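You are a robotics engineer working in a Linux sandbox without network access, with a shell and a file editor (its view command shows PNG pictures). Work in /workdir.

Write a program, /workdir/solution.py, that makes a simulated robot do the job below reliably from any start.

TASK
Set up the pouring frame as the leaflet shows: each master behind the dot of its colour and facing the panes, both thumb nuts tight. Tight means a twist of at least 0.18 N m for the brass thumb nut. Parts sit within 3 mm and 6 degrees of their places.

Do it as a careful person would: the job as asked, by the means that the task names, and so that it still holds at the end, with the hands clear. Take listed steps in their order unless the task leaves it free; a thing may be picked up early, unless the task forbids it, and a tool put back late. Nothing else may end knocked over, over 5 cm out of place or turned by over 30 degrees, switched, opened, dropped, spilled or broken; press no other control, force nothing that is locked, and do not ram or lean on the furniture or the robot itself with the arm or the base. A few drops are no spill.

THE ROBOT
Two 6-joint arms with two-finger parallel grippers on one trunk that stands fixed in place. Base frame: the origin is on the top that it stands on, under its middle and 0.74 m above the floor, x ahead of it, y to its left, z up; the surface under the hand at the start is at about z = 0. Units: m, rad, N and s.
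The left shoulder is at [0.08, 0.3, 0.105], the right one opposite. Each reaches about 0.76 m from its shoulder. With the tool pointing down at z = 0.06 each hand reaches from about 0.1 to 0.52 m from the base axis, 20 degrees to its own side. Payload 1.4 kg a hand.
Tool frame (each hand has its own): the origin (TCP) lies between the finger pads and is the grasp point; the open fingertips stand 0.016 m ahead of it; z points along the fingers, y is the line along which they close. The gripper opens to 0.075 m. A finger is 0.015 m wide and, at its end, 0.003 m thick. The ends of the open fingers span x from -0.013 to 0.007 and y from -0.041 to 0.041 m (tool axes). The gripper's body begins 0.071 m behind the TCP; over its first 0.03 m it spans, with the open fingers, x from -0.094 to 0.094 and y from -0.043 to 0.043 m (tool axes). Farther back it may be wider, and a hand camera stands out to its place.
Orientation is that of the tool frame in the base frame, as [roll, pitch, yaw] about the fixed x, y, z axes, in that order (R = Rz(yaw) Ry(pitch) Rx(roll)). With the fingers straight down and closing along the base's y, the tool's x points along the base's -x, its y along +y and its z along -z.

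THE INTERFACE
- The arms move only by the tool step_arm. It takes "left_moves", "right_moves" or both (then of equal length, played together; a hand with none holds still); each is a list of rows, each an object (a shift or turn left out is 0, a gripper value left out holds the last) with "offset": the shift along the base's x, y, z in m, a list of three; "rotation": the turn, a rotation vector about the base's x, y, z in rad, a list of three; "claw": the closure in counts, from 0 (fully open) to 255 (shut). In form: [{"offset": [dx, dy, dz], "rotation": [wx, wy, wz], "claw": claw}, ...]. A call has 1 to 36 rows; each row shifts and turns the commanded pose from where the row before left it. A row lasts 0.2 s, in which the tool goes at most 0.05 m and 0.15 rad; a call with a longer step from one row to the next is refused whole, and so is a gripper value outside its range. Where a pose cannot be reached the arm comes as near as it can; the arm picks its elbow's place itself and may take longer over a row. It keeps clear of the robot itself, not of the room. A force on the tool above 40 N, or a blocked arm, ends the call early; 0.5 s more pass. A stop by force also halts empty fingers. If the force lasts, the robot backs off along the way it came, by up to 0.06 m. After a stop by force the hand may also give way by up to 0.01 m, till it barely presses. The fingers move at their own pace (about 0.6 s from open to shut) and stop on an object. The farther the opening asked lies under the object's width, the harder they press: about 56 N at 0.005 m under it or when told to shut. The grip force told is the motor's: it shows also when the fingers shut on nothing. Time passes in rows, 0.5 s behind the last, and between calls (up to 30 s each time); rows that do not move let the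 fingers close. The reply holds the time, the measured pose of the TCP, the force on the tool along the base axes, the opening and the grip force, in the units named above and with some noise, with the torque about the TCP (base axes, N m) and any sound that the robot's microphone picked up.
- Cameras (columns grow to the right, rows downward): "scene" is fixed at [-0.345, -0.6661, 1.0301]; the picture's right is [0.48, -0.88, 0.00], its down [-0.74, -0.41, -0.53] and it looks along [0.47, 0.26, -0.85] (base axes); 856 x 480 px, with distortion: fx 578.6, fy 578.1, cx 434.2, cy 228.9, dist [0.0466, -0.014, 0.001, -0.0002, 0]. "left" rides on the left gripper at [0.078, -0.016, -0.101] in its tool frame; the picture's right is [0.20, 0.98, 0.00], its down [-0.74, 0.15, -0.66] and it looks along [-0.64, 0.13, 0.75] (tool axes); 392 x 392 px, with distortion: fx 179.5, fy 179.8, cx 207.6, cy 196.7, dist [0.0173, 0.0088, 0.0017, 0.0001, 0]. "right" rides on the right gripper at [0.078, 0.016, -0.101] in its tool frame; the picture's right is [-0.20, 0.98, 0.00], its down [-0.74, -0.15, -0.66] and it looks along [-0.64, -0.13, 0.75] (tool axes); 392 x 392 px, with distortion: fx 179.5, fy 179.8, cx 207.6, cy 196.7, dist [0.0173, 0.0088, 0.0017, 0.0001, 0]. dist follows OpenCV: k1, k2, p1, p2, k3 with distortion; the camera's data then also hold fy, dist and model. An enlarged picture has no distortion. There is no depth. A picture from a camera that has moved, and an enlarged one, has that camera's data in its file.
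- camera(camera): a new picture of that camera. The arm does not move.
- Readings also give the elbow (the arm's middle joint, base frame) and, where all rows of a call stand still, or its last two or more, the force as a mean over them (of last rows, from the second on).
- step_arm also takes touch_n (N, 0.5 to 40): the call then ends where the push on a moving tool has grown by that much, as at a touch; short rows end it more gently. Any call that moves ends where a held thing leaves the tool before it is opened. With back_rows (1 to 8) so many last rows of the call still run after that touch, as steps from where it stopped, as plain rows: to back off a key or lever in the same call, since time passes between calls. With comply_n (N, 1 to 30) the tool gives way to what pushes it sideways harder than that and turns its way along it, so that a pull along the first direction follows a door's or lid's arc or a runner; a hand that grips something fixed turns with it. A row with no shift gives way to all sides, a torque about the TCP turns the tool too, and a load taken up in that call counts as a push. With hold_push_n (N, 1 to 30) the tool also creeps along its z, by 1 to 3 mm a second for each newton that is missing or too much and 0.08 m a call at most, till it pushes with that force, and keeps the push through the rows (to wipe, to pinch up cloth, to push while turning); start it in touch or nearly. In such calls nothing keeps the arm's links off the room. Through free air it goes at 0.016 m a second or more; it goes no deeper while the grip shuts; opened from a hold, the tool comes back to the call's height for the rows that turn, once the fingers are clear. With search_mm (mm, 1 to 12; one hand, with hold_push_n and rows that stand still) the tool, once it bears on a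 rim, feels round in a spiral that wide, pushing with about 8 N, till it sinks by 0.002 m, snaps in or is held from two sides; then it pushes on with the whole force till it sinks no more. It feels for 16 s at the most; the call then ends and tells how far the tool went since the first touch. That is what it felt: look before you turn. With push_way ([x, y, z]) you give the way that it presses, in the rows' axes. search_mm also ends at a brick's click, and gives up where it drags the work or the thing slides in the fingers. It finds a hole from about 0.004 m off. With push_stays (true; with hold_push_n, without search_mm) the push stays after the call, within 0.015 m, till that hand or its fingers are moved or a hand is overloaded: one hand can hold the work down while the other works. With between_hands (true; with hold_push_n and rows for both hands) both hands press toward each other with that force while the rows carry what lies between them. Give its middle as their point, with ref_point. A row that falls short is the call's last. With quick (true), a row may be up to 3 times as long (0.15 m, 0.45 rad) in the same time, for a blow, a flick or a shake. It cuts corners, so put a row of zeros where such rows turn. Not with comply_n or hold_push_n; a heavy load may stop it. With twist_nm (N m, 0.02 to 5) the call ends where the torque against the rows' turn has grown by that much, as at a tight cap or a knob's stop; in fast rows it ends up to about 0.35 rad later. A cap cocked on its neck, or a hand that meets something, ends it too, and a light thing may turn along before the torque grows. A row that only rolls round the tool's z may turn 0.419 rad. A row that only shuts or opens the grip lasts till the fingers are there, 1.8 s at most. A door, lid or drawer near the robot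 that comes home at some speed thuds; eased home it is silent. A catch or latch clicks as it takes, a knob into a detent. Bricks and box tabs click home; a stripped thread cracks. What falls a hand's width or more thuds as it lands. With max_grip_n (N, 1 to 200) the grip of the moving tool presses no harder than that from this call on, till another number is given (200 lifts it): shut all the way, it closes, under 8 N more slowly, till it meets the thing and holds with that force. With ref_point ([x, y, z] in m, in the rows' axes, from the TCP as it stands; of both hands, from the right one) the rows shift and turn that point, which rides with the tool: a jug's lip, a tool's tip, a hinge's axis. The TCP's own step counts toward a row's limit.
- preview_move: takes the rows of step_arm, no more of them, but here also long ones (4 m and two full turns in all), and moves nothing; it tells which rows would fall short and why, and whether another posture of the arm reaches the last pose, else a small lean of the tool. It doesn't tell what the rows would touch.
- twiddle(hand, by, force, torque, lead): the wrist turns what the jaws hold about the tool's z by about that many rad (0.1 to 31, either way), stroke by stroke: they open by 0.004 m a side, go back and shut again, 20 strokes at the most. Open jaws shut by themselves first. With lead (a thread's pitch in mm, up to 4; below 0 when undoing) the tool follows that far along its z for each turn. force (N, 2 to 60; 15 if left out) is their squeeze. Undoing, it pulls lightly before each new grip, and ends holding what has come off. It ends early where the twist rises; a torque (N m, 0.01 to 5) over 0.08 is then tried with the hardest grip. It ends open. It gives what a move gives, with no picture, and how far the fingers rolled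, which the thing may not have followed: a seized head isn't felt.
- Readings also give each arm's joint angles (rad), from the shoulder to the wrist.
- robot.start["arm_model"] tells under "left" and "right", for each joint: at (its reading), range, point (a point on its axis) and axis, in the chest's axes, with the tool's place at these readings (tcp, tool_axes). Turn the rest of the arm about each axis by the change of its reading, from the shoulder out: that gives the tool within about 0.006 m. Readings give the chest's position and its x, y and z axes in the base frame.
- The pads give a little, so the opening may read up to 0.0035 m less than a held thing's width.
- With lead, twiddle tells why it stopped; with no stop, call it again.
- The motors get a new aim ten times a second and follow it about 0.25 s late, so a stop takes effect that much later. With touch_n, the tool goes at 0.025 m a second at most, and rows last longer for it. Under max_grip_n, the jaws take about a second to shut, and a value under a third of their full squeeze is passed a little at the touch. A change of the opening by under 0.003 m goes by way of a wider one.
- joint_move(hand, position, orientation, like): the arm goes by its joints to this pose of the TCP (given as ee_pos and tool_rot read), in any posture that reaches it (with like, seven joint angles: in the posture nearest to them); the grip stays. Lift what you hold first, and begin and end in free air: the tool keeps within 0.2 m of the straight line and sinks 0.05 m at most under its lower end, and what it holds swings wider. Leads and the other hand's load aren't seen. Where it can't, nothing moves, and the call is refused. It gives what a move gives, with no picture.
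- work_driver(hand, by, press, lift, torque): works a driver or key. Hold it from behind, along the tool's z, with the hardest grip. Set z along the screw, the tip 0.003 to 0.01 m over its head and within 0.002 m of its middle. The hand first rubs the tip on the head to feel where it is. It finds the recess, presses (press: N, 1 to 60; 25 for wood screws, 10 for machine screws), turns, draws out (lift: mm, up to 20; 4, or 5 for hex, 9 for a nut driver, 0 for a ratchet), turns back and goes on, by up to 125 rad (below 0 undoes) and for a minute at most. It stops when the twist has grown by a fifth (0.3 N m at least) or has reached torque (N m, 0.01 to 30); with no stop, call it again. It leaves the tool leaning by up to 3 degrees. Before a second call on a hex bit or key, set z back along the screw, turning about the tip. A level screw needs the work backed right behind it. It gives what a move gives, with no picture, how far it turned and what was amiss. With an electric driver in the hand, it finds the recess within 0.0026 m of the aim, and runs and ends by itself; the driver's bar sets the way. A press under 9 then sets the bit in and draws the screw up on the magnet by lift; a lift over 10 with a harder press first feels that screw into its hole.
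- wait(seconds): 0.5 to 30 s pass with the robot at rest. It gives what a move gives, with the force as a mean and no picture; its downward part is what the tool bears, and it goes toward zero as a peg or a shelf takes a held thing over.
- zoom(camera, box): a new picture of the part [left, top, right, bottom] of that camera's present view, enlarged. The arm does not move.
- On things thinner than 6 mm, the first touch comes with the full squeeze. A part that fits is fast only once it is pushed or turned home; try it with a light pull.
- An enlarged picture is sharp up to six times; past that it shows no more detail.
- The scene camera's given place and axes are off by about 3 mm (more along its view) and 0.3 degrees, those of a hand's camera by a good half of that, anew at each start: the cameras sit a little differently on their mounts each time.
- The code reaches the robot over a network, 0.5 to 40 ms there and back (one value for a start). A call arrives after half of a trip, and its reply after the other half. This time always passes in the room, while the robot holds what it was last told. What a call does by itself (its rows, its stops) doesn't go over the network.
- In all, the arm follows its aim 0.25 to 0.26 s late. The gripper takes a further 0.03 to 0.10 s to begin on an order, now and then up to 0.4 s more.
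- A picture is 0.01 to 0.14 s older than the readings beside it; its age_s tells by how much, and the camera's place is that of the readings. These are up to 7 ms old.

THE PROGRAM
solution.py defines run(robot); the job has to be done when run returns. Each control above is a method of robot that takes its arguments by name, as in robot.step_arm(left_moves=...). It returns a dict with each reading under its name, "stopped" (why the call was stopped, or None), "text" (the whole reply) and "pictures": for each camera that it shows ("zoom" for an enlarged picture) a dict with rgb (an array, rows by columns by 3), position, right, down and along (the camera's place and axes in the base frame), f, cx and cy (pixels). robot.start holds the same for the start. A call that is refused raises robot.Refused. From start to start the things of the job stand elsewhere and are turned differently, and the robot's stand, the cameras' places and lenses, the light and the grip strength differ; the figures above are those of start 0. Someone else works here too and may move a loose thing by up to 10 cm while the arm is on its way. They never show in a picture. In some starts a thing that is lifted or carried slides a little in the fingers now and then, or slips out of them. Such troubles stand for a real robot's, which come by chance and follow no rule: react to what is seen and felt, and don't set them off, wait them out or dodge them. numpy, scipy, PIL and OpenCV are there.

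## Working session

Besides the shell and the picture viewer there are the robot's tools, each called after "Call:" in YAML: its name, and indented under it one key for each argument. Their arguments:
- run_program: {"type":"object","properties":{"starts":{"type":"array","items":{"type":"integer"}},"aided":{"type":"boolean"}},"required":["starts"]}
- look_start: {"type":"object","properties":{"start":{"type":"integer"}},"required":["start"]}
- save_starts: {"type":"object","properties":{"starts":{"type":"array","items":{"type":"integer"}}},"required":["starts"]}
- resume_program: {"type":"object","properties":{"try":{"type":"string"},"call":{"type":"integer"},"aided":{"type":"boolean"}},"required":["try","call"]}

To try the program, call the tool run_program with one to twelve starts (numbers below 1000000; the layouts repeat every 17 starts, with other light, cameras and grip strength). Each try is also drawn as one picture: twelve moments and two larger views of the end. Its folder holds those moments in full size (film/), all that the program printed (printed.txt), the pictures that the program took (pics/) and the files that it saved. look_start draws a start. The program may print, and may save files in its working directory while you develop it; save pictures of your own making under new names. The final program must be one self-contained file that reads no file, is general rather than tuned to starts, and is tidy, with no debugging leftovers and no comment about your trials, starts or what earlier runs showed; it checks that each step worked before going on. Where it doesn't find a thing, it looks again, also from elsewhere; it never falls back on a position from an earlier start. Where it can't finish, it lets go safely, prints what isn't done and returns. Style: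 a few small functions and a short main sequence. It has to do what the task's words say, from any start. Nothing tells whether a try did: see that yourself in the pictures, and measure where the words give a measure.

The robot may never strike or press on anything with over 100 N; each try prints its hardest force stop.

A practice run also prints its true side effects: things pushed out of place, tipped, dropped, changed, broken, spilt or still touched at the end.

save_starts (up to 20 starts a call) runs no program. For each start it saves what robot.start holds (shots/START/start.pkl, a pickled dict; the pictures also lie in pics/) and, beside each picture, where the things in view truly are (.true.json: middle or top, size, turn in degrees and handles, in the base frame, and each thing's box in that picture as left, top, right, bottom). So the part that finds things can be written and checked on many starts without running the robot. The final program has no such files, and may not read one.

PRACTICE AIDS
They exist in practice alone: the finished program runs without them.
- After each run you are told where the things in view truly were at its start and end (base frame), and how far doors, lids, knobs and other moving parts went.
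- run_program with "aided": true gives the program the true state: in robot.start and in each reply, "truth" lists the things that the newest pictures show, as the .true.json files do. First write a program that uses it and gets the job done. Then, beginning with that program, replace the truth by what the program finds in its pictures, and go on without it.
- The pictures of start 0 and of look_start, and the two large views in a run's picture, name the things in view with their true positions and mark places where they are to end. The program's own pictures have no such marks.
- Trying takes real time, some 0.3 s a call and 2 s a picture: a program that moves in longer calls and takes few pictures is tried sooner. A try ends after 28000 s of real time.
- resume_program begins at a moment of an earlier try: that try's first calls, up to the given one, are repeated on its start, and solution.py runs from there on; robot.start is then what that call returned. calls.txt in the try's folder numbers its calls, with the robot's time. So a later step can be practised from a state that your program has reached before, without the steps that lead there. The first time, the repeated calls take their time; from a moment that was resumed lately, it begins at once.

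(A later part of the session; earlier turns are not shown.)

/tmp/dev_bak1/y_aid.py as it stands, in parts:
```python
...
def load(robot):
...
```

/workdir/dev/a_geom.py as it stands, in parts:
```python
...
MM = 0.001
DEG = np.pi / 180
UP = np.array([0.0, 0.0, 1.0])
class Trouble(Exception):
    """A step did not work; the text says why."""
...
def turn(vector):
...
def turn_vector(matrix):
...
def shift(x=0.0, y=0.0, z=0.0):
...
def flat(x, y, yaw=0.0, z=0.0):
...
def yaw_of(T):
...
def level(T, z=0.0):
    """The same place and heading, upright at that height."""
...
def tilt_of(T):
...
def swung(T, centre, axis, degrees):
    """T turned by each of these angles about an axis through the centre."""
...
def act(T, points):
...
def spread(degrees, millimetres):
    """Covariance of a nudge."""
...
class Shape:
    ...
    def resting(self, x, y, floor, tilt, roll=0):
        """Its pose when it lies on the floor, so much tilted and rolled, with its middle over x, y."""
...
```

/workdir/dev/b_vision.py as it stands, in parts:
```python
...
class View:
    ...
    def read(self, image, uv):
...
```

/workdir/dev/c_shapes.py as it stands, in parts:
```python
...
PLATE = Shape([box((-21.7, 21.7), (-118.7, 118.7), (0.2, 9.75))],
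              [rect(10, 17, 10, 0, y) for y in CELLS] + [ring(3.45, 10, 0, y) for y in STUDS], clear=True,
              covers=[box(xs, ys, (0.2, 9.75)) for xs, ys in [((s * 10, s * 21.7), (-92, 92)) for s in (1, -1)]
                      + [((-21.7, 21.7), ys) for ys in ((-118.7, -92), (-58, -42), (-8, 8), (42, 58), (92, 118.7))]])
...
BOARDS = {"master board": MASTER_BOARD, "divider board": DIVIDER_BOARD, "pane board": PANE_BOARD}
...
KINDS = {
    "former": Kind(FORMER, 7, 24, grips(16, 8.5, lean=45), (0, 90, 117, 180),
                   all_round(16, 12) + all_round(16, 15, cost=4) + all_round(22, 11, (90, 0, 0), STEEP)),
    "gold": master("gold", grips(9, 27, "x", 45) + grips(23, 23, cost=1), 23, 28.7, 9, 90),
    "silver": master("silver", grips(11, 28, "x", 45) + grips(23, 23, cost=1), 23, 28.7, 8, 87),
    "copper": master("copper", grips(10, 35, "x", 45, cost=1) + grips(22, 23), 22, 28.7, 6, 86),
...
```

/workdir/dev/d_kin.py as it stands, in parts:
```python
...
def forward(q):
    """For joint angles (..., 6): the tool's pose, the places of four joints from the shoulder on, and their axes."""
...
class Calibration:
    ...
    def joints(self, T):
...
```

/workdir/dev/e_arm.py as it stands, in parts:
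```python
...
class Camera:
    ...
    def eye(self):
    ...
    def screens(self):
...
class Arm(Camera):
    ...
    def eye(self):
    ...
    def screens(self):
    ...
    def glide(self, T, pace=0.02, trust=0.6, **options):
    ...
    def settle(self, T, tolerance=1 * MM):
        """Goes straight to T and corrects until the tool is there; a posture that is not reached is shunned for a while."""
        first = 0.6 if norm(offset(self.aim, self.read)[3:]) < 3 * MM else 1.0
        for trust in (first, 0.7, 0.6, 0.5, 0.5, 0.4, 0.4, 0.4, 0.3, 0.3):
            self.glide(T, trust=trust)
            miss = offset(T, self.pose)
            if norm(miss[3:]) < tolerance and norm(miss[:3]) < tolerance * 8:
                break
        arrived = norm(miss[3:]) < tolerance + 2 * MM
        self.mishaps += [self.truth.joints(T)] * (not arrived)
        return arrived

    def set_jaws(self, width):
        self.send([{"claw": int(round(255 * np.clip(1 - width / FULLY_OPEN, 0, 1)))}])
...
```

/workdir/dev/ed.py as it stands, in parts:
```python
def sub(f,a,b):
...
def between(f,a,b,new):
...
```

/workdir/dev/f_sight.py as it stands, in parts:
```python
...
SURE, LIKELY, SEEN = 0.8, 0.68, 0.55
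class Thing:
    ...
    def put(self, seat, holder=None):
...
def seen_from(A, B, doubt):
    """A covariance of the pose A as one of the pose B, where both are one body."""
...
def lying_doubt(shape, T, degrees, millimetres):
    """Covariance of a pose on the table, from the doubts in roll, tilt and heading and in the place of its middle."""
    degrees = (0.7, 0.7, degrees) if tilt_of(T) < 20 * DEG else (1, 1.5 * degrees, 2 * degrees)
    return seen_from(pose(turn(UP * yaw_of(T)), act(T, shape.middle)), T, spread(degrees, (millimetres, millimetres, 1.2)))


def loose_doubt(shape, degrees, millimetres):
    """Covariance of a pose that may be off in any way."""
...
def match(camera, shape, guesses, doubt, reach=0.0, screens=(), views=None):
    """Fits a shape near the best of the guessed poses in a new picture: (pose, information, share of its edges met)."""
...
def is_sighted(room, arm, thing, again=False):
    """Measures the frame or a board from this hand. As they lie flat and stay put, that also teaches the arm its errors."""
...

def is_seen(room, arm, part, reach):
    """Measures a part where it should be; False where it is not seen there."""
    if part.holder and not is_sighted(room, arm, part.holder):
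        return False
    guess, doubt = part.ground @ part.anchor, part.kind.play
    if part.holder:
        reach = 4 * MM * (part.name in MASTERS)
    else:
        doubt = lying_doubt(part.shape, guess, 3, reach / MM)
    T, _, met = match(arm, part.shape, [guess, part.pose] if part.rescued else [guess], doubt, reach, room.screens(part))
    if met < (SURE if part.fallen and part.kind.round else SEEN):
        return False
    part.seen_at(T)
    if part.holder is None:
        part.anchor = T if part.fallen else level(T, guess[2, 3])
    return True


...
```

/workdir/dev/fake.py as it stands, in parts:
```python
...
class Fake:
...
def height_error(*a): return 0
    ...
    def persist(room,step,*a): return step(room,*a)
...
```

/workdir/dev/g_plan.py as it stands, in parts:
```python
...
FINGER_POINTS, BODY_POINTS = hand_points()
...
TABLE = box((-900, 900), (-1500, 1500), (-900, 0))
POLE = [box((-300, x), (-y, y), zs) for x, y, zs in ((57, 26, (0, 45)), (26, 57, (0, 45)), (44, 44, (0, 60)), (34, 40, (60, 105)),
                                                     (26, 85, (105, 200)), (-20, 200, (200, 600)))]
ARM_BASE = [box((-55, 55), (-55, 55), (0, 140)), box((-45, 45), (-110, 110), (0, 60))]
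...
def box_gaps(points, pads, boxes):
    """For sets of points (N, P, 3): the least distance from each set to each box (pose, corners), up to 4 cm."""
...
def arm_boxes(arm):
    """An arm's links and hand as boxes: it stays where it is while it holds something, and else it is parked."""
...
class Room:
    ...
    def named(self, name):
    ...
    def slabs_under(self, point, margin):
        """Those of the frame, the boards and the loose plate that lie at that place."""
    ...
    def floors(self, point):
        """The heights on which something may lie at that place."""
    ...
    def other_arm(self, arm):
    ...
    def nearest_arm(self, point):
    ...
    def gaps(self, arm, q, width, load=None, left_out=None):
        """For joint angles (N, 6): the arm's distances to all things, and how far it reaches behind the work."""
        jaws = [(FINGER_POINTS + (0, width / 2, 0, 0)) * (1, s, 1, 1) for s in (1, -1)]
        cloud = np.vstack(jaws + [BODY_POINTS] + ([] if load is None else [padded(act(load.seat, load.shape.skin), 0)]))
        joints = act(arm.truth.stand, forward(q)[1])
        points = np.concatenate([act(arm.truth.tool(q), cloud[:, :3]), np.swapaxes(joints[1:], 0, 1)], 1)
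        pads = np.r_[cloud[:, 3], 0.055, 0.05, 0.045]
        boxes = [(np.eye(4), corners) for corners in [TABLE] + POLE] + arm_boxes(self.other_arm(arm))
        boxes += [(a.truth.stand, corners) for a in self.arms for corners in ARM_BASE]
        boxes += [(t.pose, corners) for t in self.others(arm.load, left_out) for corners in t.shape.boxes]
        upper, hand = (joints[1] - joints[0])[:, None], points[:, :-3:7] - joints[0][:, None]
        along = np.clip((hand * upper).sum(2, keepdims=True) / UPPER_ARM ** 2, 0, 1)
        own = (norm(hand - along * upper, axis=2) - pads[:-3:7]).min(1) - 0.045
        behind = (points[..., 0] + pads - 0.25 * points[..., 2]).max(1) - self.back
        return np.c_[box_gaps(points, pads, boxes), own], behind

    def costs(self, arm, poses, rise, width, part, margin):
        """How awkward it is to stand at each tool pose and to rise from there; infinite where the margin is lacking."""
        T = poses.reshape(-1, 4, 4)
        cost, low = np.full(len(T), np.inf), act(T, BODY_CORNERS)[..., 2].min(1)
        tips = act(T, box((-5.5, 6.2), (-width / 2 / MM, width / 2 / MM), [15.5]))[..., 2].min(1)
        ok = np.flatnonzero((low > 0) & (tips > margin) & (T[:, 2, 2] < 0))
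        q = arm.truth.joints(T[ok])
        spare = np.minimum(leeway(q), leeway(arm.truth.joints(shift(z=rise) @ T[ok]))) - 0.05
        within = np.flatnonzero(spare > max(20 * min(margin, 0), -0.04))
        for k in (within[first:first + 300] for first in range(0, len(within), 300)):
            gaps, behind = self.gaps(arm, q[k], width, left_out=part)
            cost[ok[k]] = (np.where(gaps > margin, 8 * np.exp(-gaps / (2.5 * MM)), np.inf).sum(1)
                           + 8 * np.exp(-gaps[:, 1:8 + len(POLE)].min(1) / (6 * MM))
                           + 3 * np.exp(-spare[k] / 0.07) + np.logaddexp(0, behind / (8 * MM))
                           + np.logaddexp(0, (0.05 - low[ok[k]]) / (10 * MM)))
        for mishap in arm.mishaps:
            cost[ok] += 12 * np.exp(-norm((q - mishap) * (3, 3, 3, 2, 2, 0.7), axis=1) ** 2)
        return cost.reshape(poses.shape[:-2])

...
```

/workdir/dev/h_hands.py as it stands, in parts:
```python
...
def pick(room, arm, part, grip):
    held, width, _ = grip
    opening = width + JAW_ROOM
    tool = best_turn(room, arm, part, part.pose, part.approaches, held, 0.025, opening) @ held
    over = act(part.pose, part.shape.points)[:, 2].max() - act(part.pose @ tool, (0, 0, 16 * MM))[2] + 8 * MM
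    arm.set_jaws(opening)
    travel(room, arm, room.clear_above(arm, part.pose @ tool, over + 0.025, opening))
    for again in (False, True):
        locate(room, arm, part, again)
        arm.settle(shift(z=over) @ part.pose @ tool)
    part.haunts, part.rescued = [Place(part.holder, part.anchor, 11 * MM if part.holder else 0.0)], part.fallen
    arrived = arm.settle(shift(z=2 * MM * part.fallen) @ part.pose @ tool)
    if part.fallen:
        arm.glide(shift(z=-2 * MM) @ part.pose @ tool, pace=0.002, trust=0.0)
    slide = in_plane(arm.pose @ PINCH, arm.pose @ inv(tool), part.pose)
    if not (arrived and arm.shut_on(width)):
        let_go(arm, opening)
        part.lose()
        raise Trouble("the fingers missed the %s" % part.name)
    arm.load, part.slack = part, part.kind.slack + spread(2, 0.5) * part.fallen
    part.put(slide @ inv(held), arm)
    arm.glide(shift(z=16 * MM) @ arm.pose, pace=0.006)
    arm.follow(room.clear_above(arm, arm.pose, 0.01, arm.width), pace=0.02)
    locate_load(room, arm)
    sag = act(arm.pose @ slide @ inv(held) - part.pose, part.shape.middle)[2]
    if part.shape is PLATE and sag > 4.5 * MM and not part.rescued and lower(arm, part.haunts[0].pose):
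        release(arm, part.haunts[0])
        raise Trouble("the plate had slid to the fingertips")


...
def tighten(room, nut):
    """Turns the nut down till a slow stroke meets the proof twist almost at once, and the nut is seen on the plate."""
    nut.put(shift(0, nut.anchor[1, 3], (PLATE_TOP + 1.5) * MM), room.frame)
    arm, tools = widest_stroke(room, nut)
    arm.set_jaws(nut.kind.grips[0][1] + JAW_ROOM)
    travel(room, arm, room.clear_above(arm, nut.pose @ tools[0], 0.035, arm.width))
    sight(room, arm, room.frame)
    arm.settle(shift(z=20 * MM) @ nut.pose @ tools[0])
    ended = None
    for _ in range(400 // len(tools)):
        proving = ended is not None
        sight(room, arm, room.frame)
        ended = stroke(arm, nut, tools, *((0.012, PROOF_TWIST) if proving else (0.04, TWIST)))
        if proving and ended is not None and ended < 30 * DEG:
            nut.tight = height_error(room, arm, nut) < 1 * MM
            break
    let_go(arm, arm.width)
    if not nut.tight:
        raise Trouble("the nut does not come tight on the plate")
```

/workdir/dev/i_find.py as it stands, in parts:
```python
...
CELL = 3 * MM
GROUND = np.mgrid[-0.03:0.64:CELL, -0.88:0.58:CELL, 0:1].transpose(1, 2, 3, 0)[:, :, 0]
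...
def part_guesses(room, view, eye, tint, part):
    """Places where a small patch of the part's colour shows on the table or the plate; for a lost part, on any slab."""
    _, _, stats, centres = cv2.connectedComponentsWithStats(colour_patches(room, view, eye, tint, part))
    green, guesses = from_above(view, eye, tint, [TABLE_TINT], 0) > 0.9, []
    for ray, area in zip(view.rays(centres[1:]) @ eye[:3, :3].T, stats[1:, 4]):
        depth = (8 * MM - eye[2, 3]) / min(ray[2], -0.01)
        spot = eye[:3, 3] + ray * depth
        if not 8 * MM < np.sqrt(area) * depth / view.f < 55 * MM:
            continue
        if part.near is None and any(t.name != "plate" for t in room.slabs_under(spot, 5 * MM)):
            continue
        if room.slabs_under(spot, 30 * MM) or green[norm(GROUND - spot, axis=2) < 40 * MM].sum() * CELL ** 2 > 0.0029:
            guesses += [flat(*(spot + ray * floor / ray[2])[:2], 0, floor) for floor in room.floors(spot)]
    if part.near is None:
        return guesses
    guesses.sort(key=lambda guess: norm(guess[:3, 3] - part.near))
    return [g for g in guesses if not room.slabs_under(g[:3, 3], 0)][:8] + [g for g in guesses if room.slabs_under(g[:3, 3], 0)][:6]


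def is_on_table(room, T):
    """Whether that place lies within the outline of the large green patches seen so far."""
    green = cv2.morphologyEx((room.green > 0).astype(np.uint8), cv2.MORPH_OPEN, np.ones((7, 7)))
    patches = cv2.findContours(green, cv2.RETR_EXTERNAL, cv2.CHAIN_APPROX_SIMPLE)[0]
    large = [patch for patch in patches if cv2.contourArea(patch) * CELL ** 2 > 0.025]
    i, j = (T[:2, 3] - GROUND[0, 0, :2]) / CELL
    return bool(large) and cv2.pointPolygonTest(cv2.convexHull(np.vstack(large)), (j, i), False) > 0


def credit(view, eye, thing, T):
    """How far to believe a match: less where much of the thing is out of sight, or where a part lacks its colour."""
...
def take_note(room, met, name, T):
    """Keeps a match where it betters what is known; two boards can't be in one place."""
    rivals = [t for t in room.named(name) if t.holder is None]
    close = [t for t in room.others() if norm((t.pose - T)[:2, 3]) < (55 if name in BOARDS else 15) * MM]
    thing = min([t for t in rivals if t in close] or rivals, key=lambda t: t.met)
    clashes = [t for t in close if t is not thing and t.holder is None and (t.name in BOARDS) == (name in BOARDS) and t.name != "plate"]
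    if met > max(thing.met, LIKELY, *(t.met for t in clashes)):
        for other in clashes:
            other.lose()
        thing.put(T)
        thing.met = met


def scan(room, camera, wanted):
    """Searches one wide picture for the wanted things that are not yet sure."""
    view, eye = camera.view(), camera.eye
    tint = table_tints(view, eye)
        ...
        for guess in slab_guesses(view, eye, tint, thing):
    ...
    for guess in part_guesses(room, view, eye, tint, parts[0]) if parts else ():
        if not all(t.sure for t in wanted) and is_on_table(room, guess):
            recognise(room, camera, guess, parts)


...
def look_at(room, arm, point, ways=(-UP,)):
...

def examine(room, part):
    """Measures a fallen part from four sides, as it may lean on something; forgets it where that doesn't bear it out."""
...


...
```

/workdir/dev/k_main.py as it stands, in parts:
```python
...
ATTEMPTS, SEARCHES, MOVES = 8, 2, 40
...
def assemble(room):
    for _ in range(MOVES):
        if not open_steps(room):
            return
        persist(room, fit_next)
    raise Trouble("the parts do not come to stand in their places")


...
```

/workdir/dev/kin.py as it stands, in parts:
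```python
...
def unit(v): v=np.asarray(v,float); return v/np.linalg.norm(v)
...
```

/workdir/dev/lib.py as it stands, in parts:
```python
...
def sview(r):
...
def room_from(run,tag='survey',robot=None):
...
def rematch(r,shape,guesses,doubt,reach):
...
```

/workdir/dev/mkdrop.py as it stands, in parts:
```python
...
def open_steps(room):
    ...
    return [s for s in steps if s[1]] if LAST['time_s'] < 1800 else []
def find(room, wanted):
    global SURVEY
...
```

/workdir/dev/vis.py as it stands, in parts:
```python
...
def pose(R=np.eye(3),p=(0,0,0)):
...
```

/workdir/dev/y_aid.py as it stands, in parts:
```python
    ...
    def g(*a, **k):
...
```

View /workdir/dev/v/a.jpg

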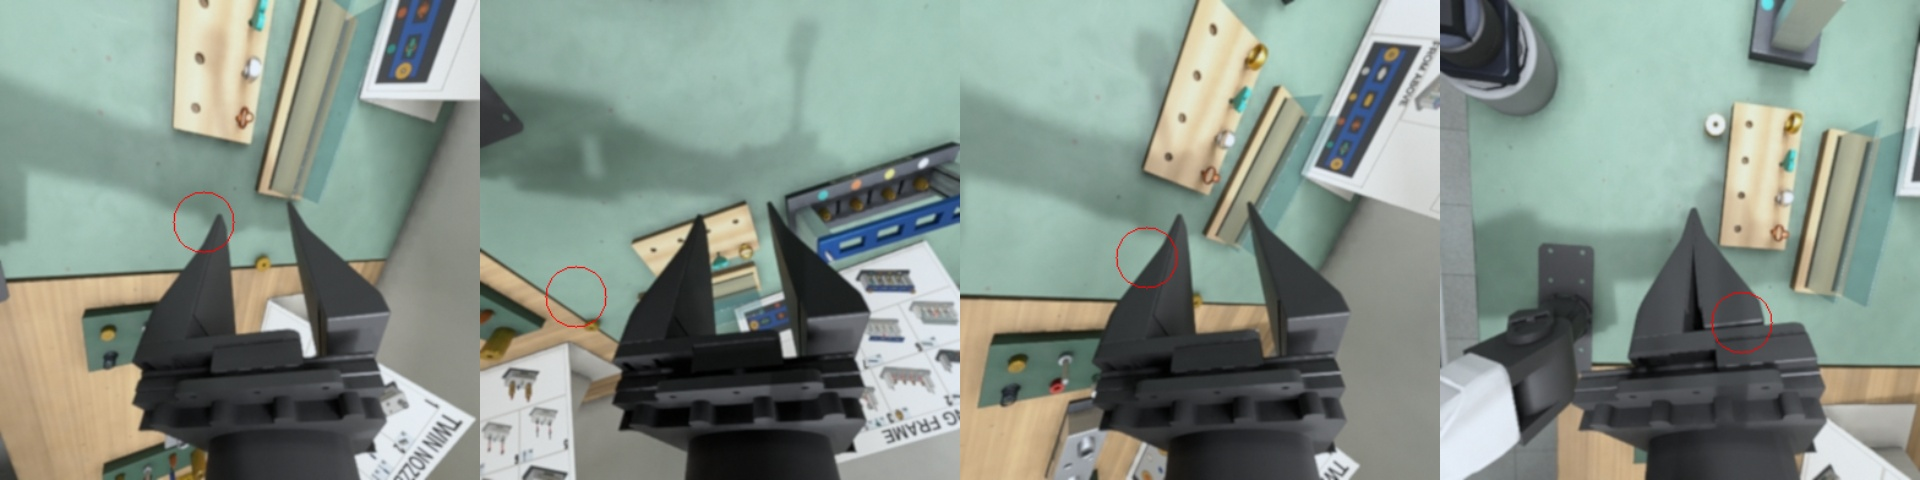

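```bash
cd /workdir; cat > dev/ex2.py <<'EOF'
exec(open('/workdir/dev/lib.py').read())
cases=pickle.load(open('/tmp/ex.pkl','rb'))
FALSE=[1,2,3,7,17,18,21,25,*range(37,46)]
def lying_doubt(shape, T, degrees, millimetres, tilt=.5):
    return seen_from(shift(*act(T, shape.middle)), T, spread((tilt, tilt, degrees), (millimetres, millimetres, 1.2)))
for k,c in enumerate(cases):
    if c['name']=='plate' or k%2!=int(sys.argv[1]): continue
    kind=KINDS[c['name']]; sh=kind.shape; g=c['recs'][0]['guess'][0]; mid=act(g,sh.middle)
    room=room_from(c['run']); out=''
    tilt=min(kind.rests,key=lambda t:abs(t-tilt_of(g)/DEG)+1000*(t==0))
    for floor in room.floors(mid):
        T=flat(*mid[:2],np.arctan2(g[1,2],g[0,2]))@sh.resting(0,0,floor,tilt); mets=[]; P=[]
        for r in c['recs']:
            m=act(T,sh.middle)
            S,info,met=rematch(r,sh,swung(T,m,UP,(0,-8,8,-16,16)),lying_doubt(sh,T,6,7),12*MM)
            if met>SEEN: 
                m=act(S,sh.middle); T=flat(*m[:2],np.arctan2(S[1,2],S[0,2]))@sh.resting(0,0,floor,tilt); P.append(m[:2])
            mets.append(met)
        out+=' | fl %.0f %s sd %.1f'%(floor*1e3,np.round(mets,2),norm(np.std(P,0))*1e3 if P else -1)
    print(k,'FALSE' if k in FALSE else 'z%.0f t%d'%(c['truth'][0][2]*1e3,c['truth'][1]),c['name'],'loose',np.round([r['met'] for r in c['recs']],2),out,flush=True)
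EOF
(python3 dev/ex2.py 0 > /tmp/e0 & python3 dev/ex2.py 1 > /tmp/e1; wait); sort -n /tmp/e0 /tmp/e1
```

```text
0 z13 t75 divider loose [0.95 0.93 0.96 0.97]  | fl 0 [0.45 0.89 0.66 0.52] sd 2.3
1 FALSE divider loose [0.   0.   0.   0.87]  | fl 0 [0.   0.   0.   0.52] sd -1.0 | fl 15 [0.59 0.56 0.71 0.48] sd 5.4
2 FALSE divider loose [0.08 0.13 0.03 0.24]  | fl 0 [0.04 0.05 0.12 0.  ] sd -1.0 | fl 16 [0.04 0.11 0.17 0.19] sd -1.0
3 FALSE divider loose [0.55 0.75 0.62 0.15]  | fl 0 [0.   0.   0.   0.35] sd -1.0 | fl 15 [0.72 0.6  0.65 0.5 ] sd 2.2
4 z3 t90 divider loose [0.78 0.27 0.28 0.79]  | fl 0 [0.79 0.81 0.84 0.74] sd 0.5
5 z3 t90 divider loose [0.86 0.86 0.81 0.87]  | fl 0 [0.83 0.82 0.83 0.8 ] sd 0.8
6 z19 t90 divider loose [0.96 0.99 0.96 0.95]  | fl 0 [0.25 0.   0.   0.  ] sd -1.0 | fl 16 [0.96 0.91 0.95 0.95] sd 0.7
7 FALSE divider loose [0.35 0.81 0.36 0.7 ]  | fl 0 [0. 0. 0. 0.] sd -1.0 | fl 16 [0.31 0.46 0.56 0.75] sd 2.8
9 z20 t85 silver loose [0.63 0.66 0.64 0.49]  | fl 0 [0. 0. 0. 0.] sd -1.0 | fl 16 [0.61 0.6  0.68 0.64] sd 1.5
10 z20 t85 silver loose [0.74 0.81 0.75 0.5 ]  | fl 0 [0. 0. 0. 0.] sd -1.0 | fl 16 [0.67 0.53 0.72 0.62] sd 1.0
11 z4 t90 gold loose [0.91 0.69 0.83 0.93]  | fl 0 [0.89 0.91 0.86 0.95] sd 0.9
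12 z15 t72 divider loose [0.47 0.68 0.91 0.94]  | fl 0 [0.47 0.66 0.72 0.43] sd 1.5
13 z3 t90 divider loose [0.82 0.73 0.65 0.63]  | fl 0 [0.82 0.57 0.66 0.65] sd 0.5
14 z3 t90 divider loose [0.69 0.39 0.9  0.94]  | fl 0 [0.77 0.92 0.91 0.78] sd 0.8
15 z3 t90 divider loose [0.49 0.7  0.48 0.71]  | fl 0 [0.79 0.93 0.91 0.72] sd 1.1
16 z3 t90 divider loose [0.88 0.97 0.9  0.83]  | fl 0 [0.77 0.91 0.89 0.71] sd 1.0
17 FALSE silver loose [0.3  0.15 0.54 0.  ]  | fl 0 [0. 0. 0. 0.] sd -1.0 | fl 16 [0.19 0.16 0.14 0.1 ] sd -1.0
18 FALSE silver loose [0.34 0.16 0.38 0.26]  | fl 0 [0. 0. 0. 0.] sd -1.0 | fl 16 [0.23 0.15 0.12 0.11] sd -1.0
19 z4 t90 gold loose [0.95 0.88 0.9  0.91]  | fl 0 [0.89 0.87 0.9  0.94] sd 1.3
20 z28 t108 copper loose [0.84 0.66 0.82 0.68]  | fl 0 [0. 0. 0. 0.] sd -1.0 | fl 16 [0.64 0.47 0.57 0.46] sd 0.6
21 FALSE divider loose [0.42 0.21 0.45 0.49]  | fl 0 [0. 1. 0. 0.] sd 0.0 | fl 15 [0.38 0.31 0.28 0.19] sd -1.0
22 z3 t90 divider loose [0.57 0.77 0.5  0.56]  | fl 0 [0.73 0.95 0.84 0.72] sd 0.6
23 z3 t90 divider loose [0.63 0.93 0.67 0.75]  | fl 0 [0.73 0.98 0.71 0.72] sd 0.5
24 z19 t90 divider loose [0.98 0.52 0.99 1.  ]  | fl 0 [0. 0. 0. 0.] sd -1.0 | fl 16 [1.   0.92 0.99 0.8 ] sd 0.8
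25 FALSE divider loose [0.16 0.39 0.24 0.25]  | fl 0 [0.   0.   0.   0.19] sd -1.0 | fl 15 [0.19 0.12 0.12 0.23] sd -1.0
26 z19 t90 divider loose [0.81 0.82 0.79 0.84]  | fl 0 [0. 0. 0. 0.] sd -1.0 | fl 16 [1.   0.89 1.   0.95] sd 0.7
27 z8 t90 former loose [0.87 0.93 0.88 0.91]  | fl 0 [0.89 0.93 0.9  0.52] sd 0.3
28 z16 t124 gold loose [0.9  0.84 0.83 0.  ]  | fl 0 [0.36 0.21 0.35 0.  ] sd -1.0
29 z20 t86 copper loose [0.89 0.57 0.4  0.52]  | fl 0 [0.   1.   0.69 0.78] sd 5.5 | fl 16 [0.65 0.74 0.67 0.67] sd 1.7
30 z20 t86 copper loose [0.59 0.65 0.6  0.66]  | fl 0 [0.   0.   0.   0.85] sd 0.0 | fl 16 [0.64 0.67 0.7  0.66] sd 1.9
31 z20 t86 copper loose [0.73 0.66 0.78 0.66]  | fl 0 [0. 0. 0. 0.] sd -1.0 | fl 16 [0.68 0.72 0.66 0.67] sd 1.7
32 z8 t90 former loose [0.86 0.94 0.85 0.95]  | fl 0 [0.87 0.95 0.83 0.91] sd 0.8
33 z8 t90 former loose [0.83 0.96 0.86 0.93]  | fl 0 [0.88 0.94 0.82 0.94] sd 1.1
34 z8 t90 former loose [0.88 0.96 0.86 0.93]  | fl 0 [0.89 0.97 0.87 0.93] sd 1.0
35 z8 t90 former loose [0.93 0.94 0.89 0.94]  | fl 0 [0.89 0.95 0.84 0.9 ] sd 0.7
36 z12 t103 divider loose [0.72 0.86 0.95 0.76]  | fl 0 [0.78 0.66 0.66 0.94] sd 2.5
37 FALSE divider loose [0.62 0.45 0.   0.15]  | fl 0 [0.   0.   0.71 0.  ] sd 0.0 | fl 15 [0.43 0.57 0.47 0.52] sd 0.0
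38 FALSE divider loose [0.36 0.47 0.55 0.55]  | fl 0 [0.42 0.15 0.13 0.  ] sd -1.0 | fl 16 [0.24 0.52 0.2  0.32] sd -1.0
39 FALSE divider loose [0.3  0.49 0.59 0.4 ]  | fl 0 [0. 0. 0. 0.] sd -1.0 | fl 15 [0.27 0.37 0.35 0.17] sd -1.0
40 FALSE divider loose [0.47 0.71 0.23 0.23]  | fl 0 [0.25 0.48 0.74 0.6 ] sd 2.3 | fl 16 [0.37 0.48 0.36 0.33] sd -1.0
41 FALSE divider loose [0.56 0.22 0.87 0.24]  | fl 0 [0.53 0.31 0.   0.45] sd -1.0 | fl 16 [0.45 0.58 0.37 0.46] sd 0.0
42 FALSE divider loose [0.67 0.   0.31 0.38]  | fl 0 [0. 0. 0. 0.] sd -1.0 | fl 15 [0.45 0.62 0.54 0.59] sd 1.4
43 FALSE divider loose [0.26 0.19 0.14 0.19]  | fl 0 [0.12 0.02 0.01 0.22] sd -1.0
44 FALSE divider loose [0.34 0.33 0.57 0.28]  | fl 0 [0.19 0.   0.21 0.14] sd -1.0 | fl 15 [0.17 0.26 0.24 0.15] sd -1.0
45 FALSE divider loose [0.66 0.07 0.62 0.36]  | fl 0 [0.59 0.   0.37 0.53] sd 0.0 | fl 16 [0.5  0.59 0.39 0.51] sd 0.0
46 z24 t90 former loose [0.85 0.87 0.83 0.93]  | fl 0 [0. 0. 0. 0.] sd -1.0 | fl 16 [0.87 0.91 0.84 0.97] sd 0.6
47 z8 t90 former loose [0.78 0.89 0.87 0.7 ]  | fl 0 [0.83 0.83 0.94 0.72] sd 1.1
48 z24 t90 former loose [0.95 0.95 0.93 0.92]  | fl 0 [0.   0.   0.61 0.  ] sd 0.0 | fl 16 [0.92 0.95 0.9  0.92] sd 0.9
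49 z18 t85 silver loose [0.74 0.51 0.5  0.57]  | fl 0 [0. 0. 0. 0.] sd -1.0 | fl 14 [0.44 0.61 0.57 0.49] sd 1.5
50 z4 t86 copper loose [0.94 0.9  0.91 0.88]  | fl 0 [0.66 0.8  0.68 0.74] sd 1.1
```

```bash
cd /workdir; cp -r dev /tmp/dev_024; cat > /tmp/e.py <<'EOF'
import sys; sys.path.insert(0,'/workdir/dev'); from ed import *
between('i_find','def examine(room, part):','def find(room, wanted):','''def laid_flat(part, T, floor):
    """The pose nearest to T in which the part lies at rest on that floor."""
    tilt = min(part.kind.rests, key=lambda rest: abs(rest - tilt_of(T) / DEG))
    return flat(*act(T, part.shape.middle)[:2], np.arctan2(T[1, 2], T[0, 2])) @ part.shape.resting(0, 0, floor, tilt)


def examine(room, part):
    """Looks from four sides whether a fallen part leans on something or lies flat; forgets it where neither is borne out."""
    shape, middle = part.shape, act(part.pose, part.shape.middle)
    arm, floors, doubt = room.nearest_arm(middle), room.floors(middle) * (shape is not PLATE), loose_doubt(shape, 9, 7)
    poses = [part.pose] + [laid_flat(part, part.pose, floor) for floor in floors]
    mets = np.zeros((4, len(poses)))
    for n, side in enumerate(((1, 0), (-1, 0), (0, 1), (0, -1))):
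        look_at(room, arm, middle, [unit((*side, -1.7))])
        sight_nearby(room, arm, middle)
        view = arm.view(np.vstack([act(T, shape.points) for T in poses]), 16 * MM)
        for k, T in enumerate(poses if view else ()):
            swings = swung(T, act(T, shape.middle), UP if k else T[:3, 1], (0, -12, 12, -24, 24) if n < 2 else (0,))
            T, info, met = match(arm, shape, swings, lying_doubt(shape, T, 6, 7) if k else doubt, 12 * MM, room.screens(part), [view])
            mets[n, k] = met * credit(view, arm.eye, part, T)
            if mets[n, k] > SEEN:
                poses[k] = laid_flat(part, T, floors[k - 1]) if k else T
                doubt = doubt if k else inv(inv(doubt) + info) + loose_doubt(shape, 2, 1.2)
    merits = np.sort(mets, 0)[1:].mean(0) - 0.05 * (np.arange(len(poses)) == 0)
    T = poses[merits.argmax()]
    low = act(T, shape.points)[:, 2].min()
    drop = min((low - floor for floor in room.floors(middle)), key=abs)
    part.met = float(merits.max() > 0.6 and low > -6 * MM)
    part.put(shift(z=-drop if abs(drop) < 4 * MM else max(-low, 0)) @ T if part.met else None)


''')
sub('f_sight','''    """Covariance of a pose on the table, from the doubts in roll, tilt and heading and in the place of its middle."""
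    degrees = (0.7, 0.7, degrees) if tilt_of(T) < 20 * DEG else (1, 1.5 * degrees, 2 * degrees)
    return seen_from(pose(turn(UP * yaw_of(T)), act(T, shape.middle)), T, spread(degrees, (millimetres, millimetres, 1.2)))
''','''    """Covariance of a pose on the table, from the doubts in its heading and in the place of its middle."""
    return seen_from(shift(*act(T, shape.middle)), T, spread((0.5, 0.5, degrees), (millimetres, millimetres, 1.2)))
''')
sub('f_sight','''def is_seen(room, arm, part, reach):''','''def sight_nearby(room, arm, point):
    for thing in room.slabs_under(point, 0.03):
        if not isinstance(thing, Part):
            is_sighted(room, arm, thing)


def slid_to(A, B, middle):
    """The pose nearest to B that a part reaches from A without tilting or rising."""
    heading = turn_vector(B[:3, :3] @ A[:3, :3].T)[2]
    return flat(*act(B, middle)[:2], heading) @ shift(*-act(A, middle)[:2]) @ A


def is_seen(room, arm, part, reach):''')
sub('f_sight','''        doubt = lying_doubt(part.shape, guess, 3, reach / MM)
''','''        doubt = lying_doubt(part.shape, guess, 6 if part.fallen else 3, reach / MM)
    if part.fallen:
        sight_nearby(room, arm, act(guess, part.shape.middle))
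''')
sub('f_sight','''    if part.holder is None:
        part.anchor = T if part.fallen else level(T, guess[2, 3])
''','''    if part.fallen:
        part.put(slid_to(guess, T, part.shape.middle))
    elif part.holder is None:
        part.anchor = level(T, guess[2, 3])
''')
sub('h_hands','''    arrived = arm.settle(shift(z=2 * MM * part.fallen) @ part.pose @ tool)
    if part.fallen:
        arm.glide(shift(z=-2 * MM) @ part.pose @ tool, pace=0.002, trust=0.0)
''','''    arrived = arm.settle(shift(z=5 * MM * part.fallen) @ part.pose @ tool)
    if part.fallen:
        arm.glide(shift(z=-2.5 * MM) @ part.pose @ tool, pace=0.002, trust=0.0)
''')
sub('e_arm','''            if norm(miss[3:]) < tolerance and norm(miss[:3]) < tolerance * 8:
                break
''','''            if norm(miss[3:]) < tolerance and norm(miss[:3]) < tolerance * 8:
                break
''')
sub('e_arm','''        self.mishaps += [self.truth.joints(T)] * (not arrived)
''','''        self.mishaps += [self.truth.joints(T)] * (not arrived)
        if self.fell_short and norm(miss[3:]) > 8 * MM:
            raise Trouble("the %s arm cannot take the posture" % self.name)
''')
sub('g_plan','''        boxes = [(np.eye(4), corners) for corners in [TABLE] + POLE] + arm_boxes(self.other_arm(arm))
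        boxes += [(a.truth.stand, corners) for a in self.arms for corners in ARM_BASE]
''','''        boxes = [(a.truth.stand, corners) for a in self.arms for corners in ARM_BASE] + arm_boxes(self.other_arm(arm))
        boxes += [(np.eye(4), corners) for corners in POLE + [TABLE]]
''')
sub('g_plan','''        return np.c_[box_gaps(points, pads, boxes), own], behind
''','''        # The robot guards its own body by its readings, not by where the hand truly is.
        read = box_gaps(act(forward(q)[0], BODY_POINTS[:, :3]), BODY_POINTS[:, 3] + 3 * MM, [(np.eye(4), c) for c in ARM_BASE])
        return np.c_[np.minimum(own, read.min(1)), box_gaps(points, pads, boxes)], behind
''')
sub('g_plan','gaps[:, 1:8 + len(POLE)]','gaps[:, :8 + len(POLE)]')
sub('i_find','(55 if name in BOARDS else 15)','(55 if name in BOARDS else 25 if t.name == name else 15)')
sub('i_find','''    """Whether that place lies within the outline of the large green patches seen so far."""''','''    """Whether that place lies within a margin round the outline of the large green patches seen so far."""''')
sub('i_find','def is_on_table(room, T):','def is_on_table(room, T, margin=0.0):')
sub('i_find','(j, i), False) > 0','(j, i), True) > -margin / CELL')
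sub('i_find','if not all(t.sure for t in wanted) and is_on_table(room, guess):','if not all(t.sure for t in wanted) and is_on_table(room, guess, 0.02 * (parts[0].near is not None)):')
sub('i_find','''        if room.slabs_under(spot, 30 * MM) or green[norm(GROUND - spot, axis=2) < 40 * MM].sum() * CELL ** 2 > 0.0029:
''','''        around = green[norm(GROUND - spot, axis=2) < 40 * MM].sum() * CELL ** 2
        if room.slabs_under(spot, 30 * MM) or around > (0.0029 if part.near is None else 0.0015):
''')
sub('h_hands','height_error(room, arm, nut) < 1 * MM','height_error(room, arm, nut) < 1.3 * MM')
sub('k_main','''    for _ in range(MOVES):
        if not open_steps(room):
            return
        persist(room, fit_next)
    raise Trouble("the parts do not come to stand in their places")
''','''    for moves in itertools.takewhile(lambda _: open_steps(room), itertools.count()):
        if moves == MOVES:
            raise Trouble("the parts do not come to stand in their places")
        persist(room, fit_next)
''')
EOF
cat dev/ed.py; python3 /tmp/e.py; grep -n "def examine" -B6 dev/i_find.py | head; grep -n "^def find(" dev/i_find.py; cat dev/fake.py | head -60; cat dev/mkdrop.py
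```

```text
def sub(f,a,b):
    f='/workdir/dev/'+f+'.py'; s=open(f).read(); assert s.count(a)==1,(f,s.count(a),a); open(f,'w').write(s.replace(a,b))
def between(f,a,b,new):
    p='/workdir/dev/'+f+'.py'; s=open(p).read(); i=s.index(a); j=s.index(b,i) if b else len(s); open(p,'w').write(s[:i]+new+s[j:])
215-def laid_flat(part, T, floor):
216-    """The pose nearest to T in which the part lies at rest on that floor."""
217-    tilt = min(part.kind.rests, key=lambda rest: abs(rest - tilt_of(T) / DEG))
218-    return flat(*act(T, part.shape.middle)[:2], np.arctan2(T[1, 2], T[0, 2])) @ part.shape.resting(0, 0, floor, tilt)
219-
220-
221:def examine(room, part):
246:def find(room, wanted):
# offline check of planning only: perfect robot, no pictures.  args: starts (>=100: jittered variants of start%17... ) or run names
exec(open('/workdir/dev/lib.py').read())
import json,time,glob,builtins
NAMES={'sprue former':'former','band master':'gold','signet master':'silver','stone master':'copper','heart master':'teal','aluminium divider':'divider','clear pane':'pane','top plate':'plate','thumb nut':'nut'}
class Fake:
    class Refused(Exception): pass
    def __init__(s,start): s.start=start; s.r={k:v for k,v in start.items() if k!='pictures'}; s.r['stopped']=None; s.rows=0; s.hold=.026
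    def step_arm(s,**k):
        for h in BASES:
            for row in k.get(h+'_moves',[]):
                s.rows+=1
                assert norm(row.get('offset',0))<=.05 and norm(row.get('rotation',0))<=.15, row
                s.r[h+'_ee_pos']=np.array(s.r[h+'_ee_pos'])+row.get('offset',0)
                s.r[h+'_tool_rot']=(Rotation.from_rotvec(row.get('rotation',[0,0,0]))*Rotation.from_euler('xyz',s.r[h+'_tool_rot'])).as_euler('xyz')
                if 'claw' in row: s.r[h+'_gripper_width']=max(.075*(1-row['claw']/255),s.hold if row['claw']==255 else 0)
        return dict(s.r)
def sight(*a): return True
is_seen=locate=locate_load=look_again=confirm=sight
def lower(arm,goal,*e): arm.glide(goal@inv(arm.load.seat)); return True
def stroke(arm,nut,tools,*a): OUT.append('%s%dx%d'%(arm.name[0].upper(),np.degrees(np.arccos(-tools[0][2,2])),len(tools))); return .1
def height_error(*a): return 0
def watch_load(*a): pass
def bare_spots(room,part):
    r=norm(part.shape.points-part.shape.middle,axis=1).max()+.02
    spots=[p for p in GROUND[::8,::8].reshape(-1,3) if norm(p-MIDDLE)<.25 and norm(p)>.06+r and all((np.abs(act(inv(t.pose),p))[:2]>t.shape.points.max(0)[:2]+r).any() for t in room.others(part) if not t.holder)]
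    return sorted(spots,key=lambda p:norm(p-MIDDLE))[:120]
_detour=detour
def detour(*a):
    c,s=_detour(*a); OUT.append('RELAY%.0f'%(tilt_of(s.pose)/DEG)); return c,s
_route=Room.route; OUT=[]
def route(self,arm,goal):
    names=['table','p0','p1','p2','p3','p4','p5','o1','o2','o3','baseL','footL','baseR','footR']+[t.name for t in self.others(arm.load) for _ in t.shape.boxes]+['own']
    try: path,pace=_route(self,arm,goal)
    except Trouble:
        g=self.gaps(arm,np.array([arm.q,goal]),arm.width,arm.load)[0]; OUT.append('FAIL%s%s'%([names[k] for k in g.argmin(1)],g.min(1)*1e3)); raise
    g,b=self.gaps(arm,path,arm.width,arm.load); i,k=np.unravel_index(g.argmin(),g.shape)
    if g.min()<.004: OUT.append('[%s %.0f @%d/%d]'%(names[k],g.min()*1e3,i,len(path)))
    if b.max()>.03: OUT.append('[back %.0f]'%(b.max()*1e3))
    return path,pace
Room.route=route
_pick=pick
def pick(room,arm,part,grip):
    arm.robot.hold=grip[1]; OUT.append('%s:%s%d'%(part.name[:2],arm.name[0].upper(),np.degrees(np.arccos(-grip[0][2,2])))+('!' if grip[2]>3.9 else '')); _pick(room,arm,part,grip); arm.robot.hold0=grip[1]
def world(s):
    rng=np.random.default_rng(s); jit=s>=17; s%=17
    robot=Fake(pickle.load(open(f'shots/{s}/start.pkl','rb'))); room=Room(robot); tr={}
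    for p in room.things: p.put(None)
    for c in ('scene','left','right'):
        for t in json.load(open(f'shots/{s}/pics/000_{c}.true.json'))['things']: tr[(t['name'],*t['centre'])]=t
    W=flat(*rng.normal(0,.012,2)*jit,rng.normal(0,.02)*jit)
    for t in tr.values():
        if 'pouring frame'==t['name']: room.frame.put(W@truth_pose(t))
        for k,n in NAMES.items():
            if k in t['name'] and not t['tilt']: [p for p in room.named(n) if p.seat is None][0].put(W@truth_pose(t,0 if n=='divider' else 90))
    for b,ps,x in (('master board',[room.named(n)[0] for n in MASTERS],-.0242),('divider board',room.named('divider'),0),('pane board',room.named('pane'),0)):
        ok=[p for p in ps if p.seat is not None]
        if len(ok)<len(ps): ps[2].put(ok[0].pose@inv(ok[1].pose)@ok[0].pose if len(ok)==2 and ok[0].pose[0,3]>ok[1].pose[0,3] else ok[1].pose@inv(ok[0].pose)@ok[1].pose)
        B=room.named(b)[0]; B.put(flat(*np.mean([p.pose[:2,3] for p in ps],0),yaw_of(ps[0].pose))@shift(x))
        for p in ps: p.lodge(inv(B.pose)@p.pose,B)
    if room.named('plate')[0].seat is None: room.named('plate')[0].put(room.frame.pose@shift(.12))
import pickle,sys
F=dict(drop={'former':[1,2,4],'nut':[1,2]},skip=['gold','silver','copper','teal','divider','pane'])
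M=lambda *n: dict(drop={k:[1] for k in n},skip=['divider','pane','plate','nut'])
MS=['gold','silver','copper','teal']
D=dict(drop={'divider':[1,2,3],'plate':[1]},skip=['pane','nut','former']+MS)
D2=dict(drop={'divider':[1,3]},skip=['pane','nut','plate'])
U=dict(drop={'plate':[1]},skip=['former','divider','pane']+MS,undo=1)
P={0:D,3:D,12:D,5:D2,14:U,15:dict(U,drop={}),8:F,4:M('gold','copper','teal'),11:M('silver','gold','teal'),9:M('silver','copper','teal'),16:M('silver','gold','copper')}
L=[(list(map(float,pickle.load(open(f'shots/{s}/start.pkl','rb'))['pictures']['scene']['position'])),p) for s,p in P.items()]
open('dev/y_drop.py','w').write('\nPLANS=%r\n'%L+'''PLAN, CARRIES, RNG, GONE, SEEN_PARTS = {}, {}, np.random.default_rng(int(time.time() * 1e3) % 10**9), [], []
_put_in, _run2, _tighten, _open, _find = put_in, run, tighten, open_steps, find
def put_in(room, arm, place):
    part = arm.load
    if PLAN and part not in SEEN_PARTS:
        SEEN_PARTS.append(part); CARRIES[part.name] = CARRIES.get(part.name, 0) + 1
        if CARRIES[part.name] in PLAN['drop'].get(part.name, []):
            turned = best_turn(room, arm, part, place.pose, part.kind.turns, inv(part.seat), place.sink + 0.008, arm.width + LET_GO)
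            path, pace = room.route(arm, room.clear_above(arm, place.pose @ turned @ inv(part.seat), place.sink + 0.02, arm.width))
            k = max(2, int(len(path) * RNG.uniform(0.1, 0.9)))
            arm.follow(path[:k], pace[:k])
            log('!! DEV DROP', part.name, (part.pose[:3, 3] * 1e3).round(), 't', LAST.get('time_s'))
            arm.robot.step_arm(**{arm.name + '_moves': [{'claw': int(255 * (1 - (arm.width + .012) / .075))}]})
            arm.set_jaws(0)
    return _put_in(room, arm, place)
def open_steps(room):
    if not PLAN: return _open(room)
    steps = [(n, [p for p in ps if not any(g == n and abs(y - p.seat[1, 3]) < .003 or g == 'former' and n in MASTERS and abs(y - p.seat[1, 3]) < .003 for g, y in GONE)]) for n, ps in _open(room) if n not in PLAN['skip']]
    return [s for s in steps if s[1]] if LAST['time_s'] < 1800 else []
def find(room, wanted):
    global SURVEY
    keep = SURVEY
    if PLAN and wanted[0].near is not None: SURVEY = sorted(keep, key=lambda s: norm(s - wanted[0].near))[:2]
    try: _find(room, wanted)
    finally: SURVEY = keep
_assemble = assemble
def assemble(room):
    global ATTEMPTS
    if not PLAN: return _assemble(room)
    n, last = 0, None
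    while open_steps(room):
        name, places = open_steps(room)[0]
        n, last = (n + 1 if last == (name, len(places)) else 0), (name, len(places))
        try:
            if n > 5: raise Trouble('too many moves')
            for attempt in range(5):
                room.attempt = attempt
                try:
                    if attempt: empty_hands(room); look_again(room)
                    fit_next(room); break
                except Trouble as e:
                    if attempt == 4 or attempt and ('not found' in str(e) or 'no hand' in str(e)): raise
                    for a in room.arms: a.mishaps.append(a.q)
        except Trouble as e:
            name, places = open_steps(room)[0] if open_steps(room) else (name, places)
            log('!! GAVE UP', name, e); GONE.append((name, places[0].seat[1, 3]))
            if name == 'plate': PLAN['skip'].append('nut')
            try: empty_hands(room)
            except Trouble: set_down(room)
            for t in room.named(name):
                if t.holder is None and (not t.known or t.fallen): t.met, t.name = 0.9, 'junk'; break
        for a in room.arms: a.mishaps.clear()
def tighten(room, nut):
    if PLAN and ('undo' not in PLAN or nut.holder is not room.frame): return
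    _tighten(room, nut)
    if PLAN:
        arm, tools = widest_stroke(room, nut)
        for twist in (0.18, 0.24, 0.3, 0.4):
            arm.settle(shift(z=20 * MM) @ nut.pose @ tools[-1]); sight(room, arm, room.frame)
            r = stroke(arm, nut, tools[::-1][:4], 0.006, twist); log('!! UNDO', twist, r and r / DEG)
            if r is None: break
        let_go(arm, arm.width)
def run(robot):
    for key, plan in PLANS:
        if norm(np.array(key) - robot.start['pictures']['scene']['position']) < 2e-4: PLAN.update(plan)
    log('PLAN', PLAN)
    _run2(robot)
''')
```

```bash
cd /workdir; sed -i "s/names=\['table','p0','p1','p2','p3','p4','p5','o1','o2','o3','baseL','footL','baseR','footR'\]+\(.*\)+\['own'\]/names=['own','baseL','footL','baseR','footR','o1','o2','o3','p0','p1','p2','p3','p4','p5','table']+\1/" dev/fake.py; cat > dev/ex3.py <<'EOF'
exec(open('/workdir/dev/lib.py').read())
cases=pickle.load(open('/tmp/ex.pkl','rb'))
FALSE=[1,2,3,7,17,18,21,25,*range(37,46)]
class A(Cam):
    def view(s,*a): return sview(s.r)
def sight_nearby(*a): pass
for k,c in enumerate(cases):
    if k%2!=int(sys.argv[1]): continue
    room=room_from(c['run']); part=room.named(c['name'])[0]; part.put(c['recs'][0]['guess'][0]); it=iter(c['recs']); arm=A(c['recs'][0])
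    def look_at(*a): arm.r=next(it); arm.eye=arm.r['eye']
    room.nearest_arm=lambda p:arm; room.screens=lambda *a:[(x,arm.eye@b) for x,b,_ in sview(arm.r).screens]
    examine(room,part)
    print(k,'FALSE' if k in FALSE else 'z%.0f/t%d'%(c['truth'][0][2]*1e3,c['truth'][1]),c['name'][:3],'-> z%.0f/t%.0f'%(act(part.pose,part.shape.middle)[2]*1e3,tilt_of(part.pose)/DEG) if part.met else '-> no',flush=True)
EOF
(python3 dev/ex3.py 0 > /tmp/e0 & python3 dev/ex3.py 1 > /tmp/e1; wait); sort -n /tmp/e0 /tmp/e1 | paste - - - -; tail -22 dev/fake.py
```

```text
0 z13/t75 div -> z14/t105	1 FALSE div -> no	2 FALSE div -> no	3 FALSE div -> no
4 z3/t90 div -> z3/t90	5 z3/t90 div -> z3/t90	6 z19/t90 div -> z19/t90	7 FALSE div -> no
8 z0/t0 pla -> z19/t7	9 z20/t85 sil -> z20/t87	10 z20/t85 sil -> z20/t87	11 z4/t90 gol -> z4/t90
12 z15/t72 div -> z15/t107	13 z3/t90 div -> z3/t90	14 z3/t90 div -> z3/t90	15 z3/t90 div -> z3/t90
16 z3/t90 div -> z4/t89	17 FALSE sil -> no	18 FALSE sil -> no	19 z4/t90 gol -> z4/t90
20 z28/t108 cop -> z25/t106	21 FALSE div -> no	22 z3/t90 div -> z3/t90	23 z3/t90 div -> z3/t90
24 z19/t90 div -> z19/t90	25 FALSE div -> no	26 z19/t90 div -> z19/t90	27 z8/t90 for -> z8/t90
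28 z16/t124 gol -> z12/t123	29 z20/t86 cop -> z19/t86	30 z20/t86 cop -> z19/t86	31 z20/t86 cop -> z19/t86
32 z8/t90 for -> z8/t90	33 z8/t90 for -> z8/t90	34 z8/t90 for -> z8/t90	35 z8/t90 for -> z8/t90
36 z12/t103 div -> z12/t103	37 FALSE div -> no	38 FALSE div -> no	39 FALSE div -> no
40 FALSE div -> no	41 FALSE div -> no	42 FALSE div -> no	43 FALSE div -> no
44 FALSE div -> no	45 FALSE div -> no	46 z24/t90 for -> z24/t90	47 z8/t90 for -> z8/t90
48 z24/t90 for -> z24/t90	49 z18/t85 sil -> no	50 z4/t86 cop -> z3/t86	
    if room.named('plate')[0].seat is None: room.named('plate')[0].put(room.frame.pose@shift(.12))
    for p in room.things:
        while p.seat is None:
            q=np.array([rng.uniform(.1,.45),room.frame.pose[1,3]-rng.uniform(.2,.5),0])
            if norm(q-BASES['right'])>.14 and norm(q)>.11 and all((np.abs(act(inv(t.pose),q))[:2]>t.shape.points.max(0)[:2]+.035).any() for t in room.others()): p.put(flat(*q[:2]))
        p.met=1
    room.back=max(act(t.pose,t.shape.points)[:,0].max() for t in room.others() if t.name in SLAB_TINTS)+.02; room.dots=['silver','gold','copper','teal']
    for a in room.arms:
        if jit: a.truth.adopt(rng.normal(0,.7,len(a.truth.SIZES))*np.r_[np.ones(12),.1,.1,.3,np.ones(6)])
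    return robot,room
if __name__=='__main__':
  for s in sys.argv[1:]:
    if '_' in s: room=room_from(s,robot=Fake); robot=room.scene.robot
    else: robot,room=world(int(s))
    for a in room.arms: a.follow(jpath(a.q,PARKED[a.name]))
    t0=time.time(); OUT.clear()
    def persist(room,step,*a): return step(room,*a)
    try:
        assemble(room)
        for n in room.named('nut'): tighten(room,n)
    except Trouble as e: OUT.append('XXX(%s)'%e)
    print(s,*[o for i,o in enumerate(OUT) if o!=OUT[i-1] or ':' in o],'%.0fs'%(time.time()-t0),flush=True)
```

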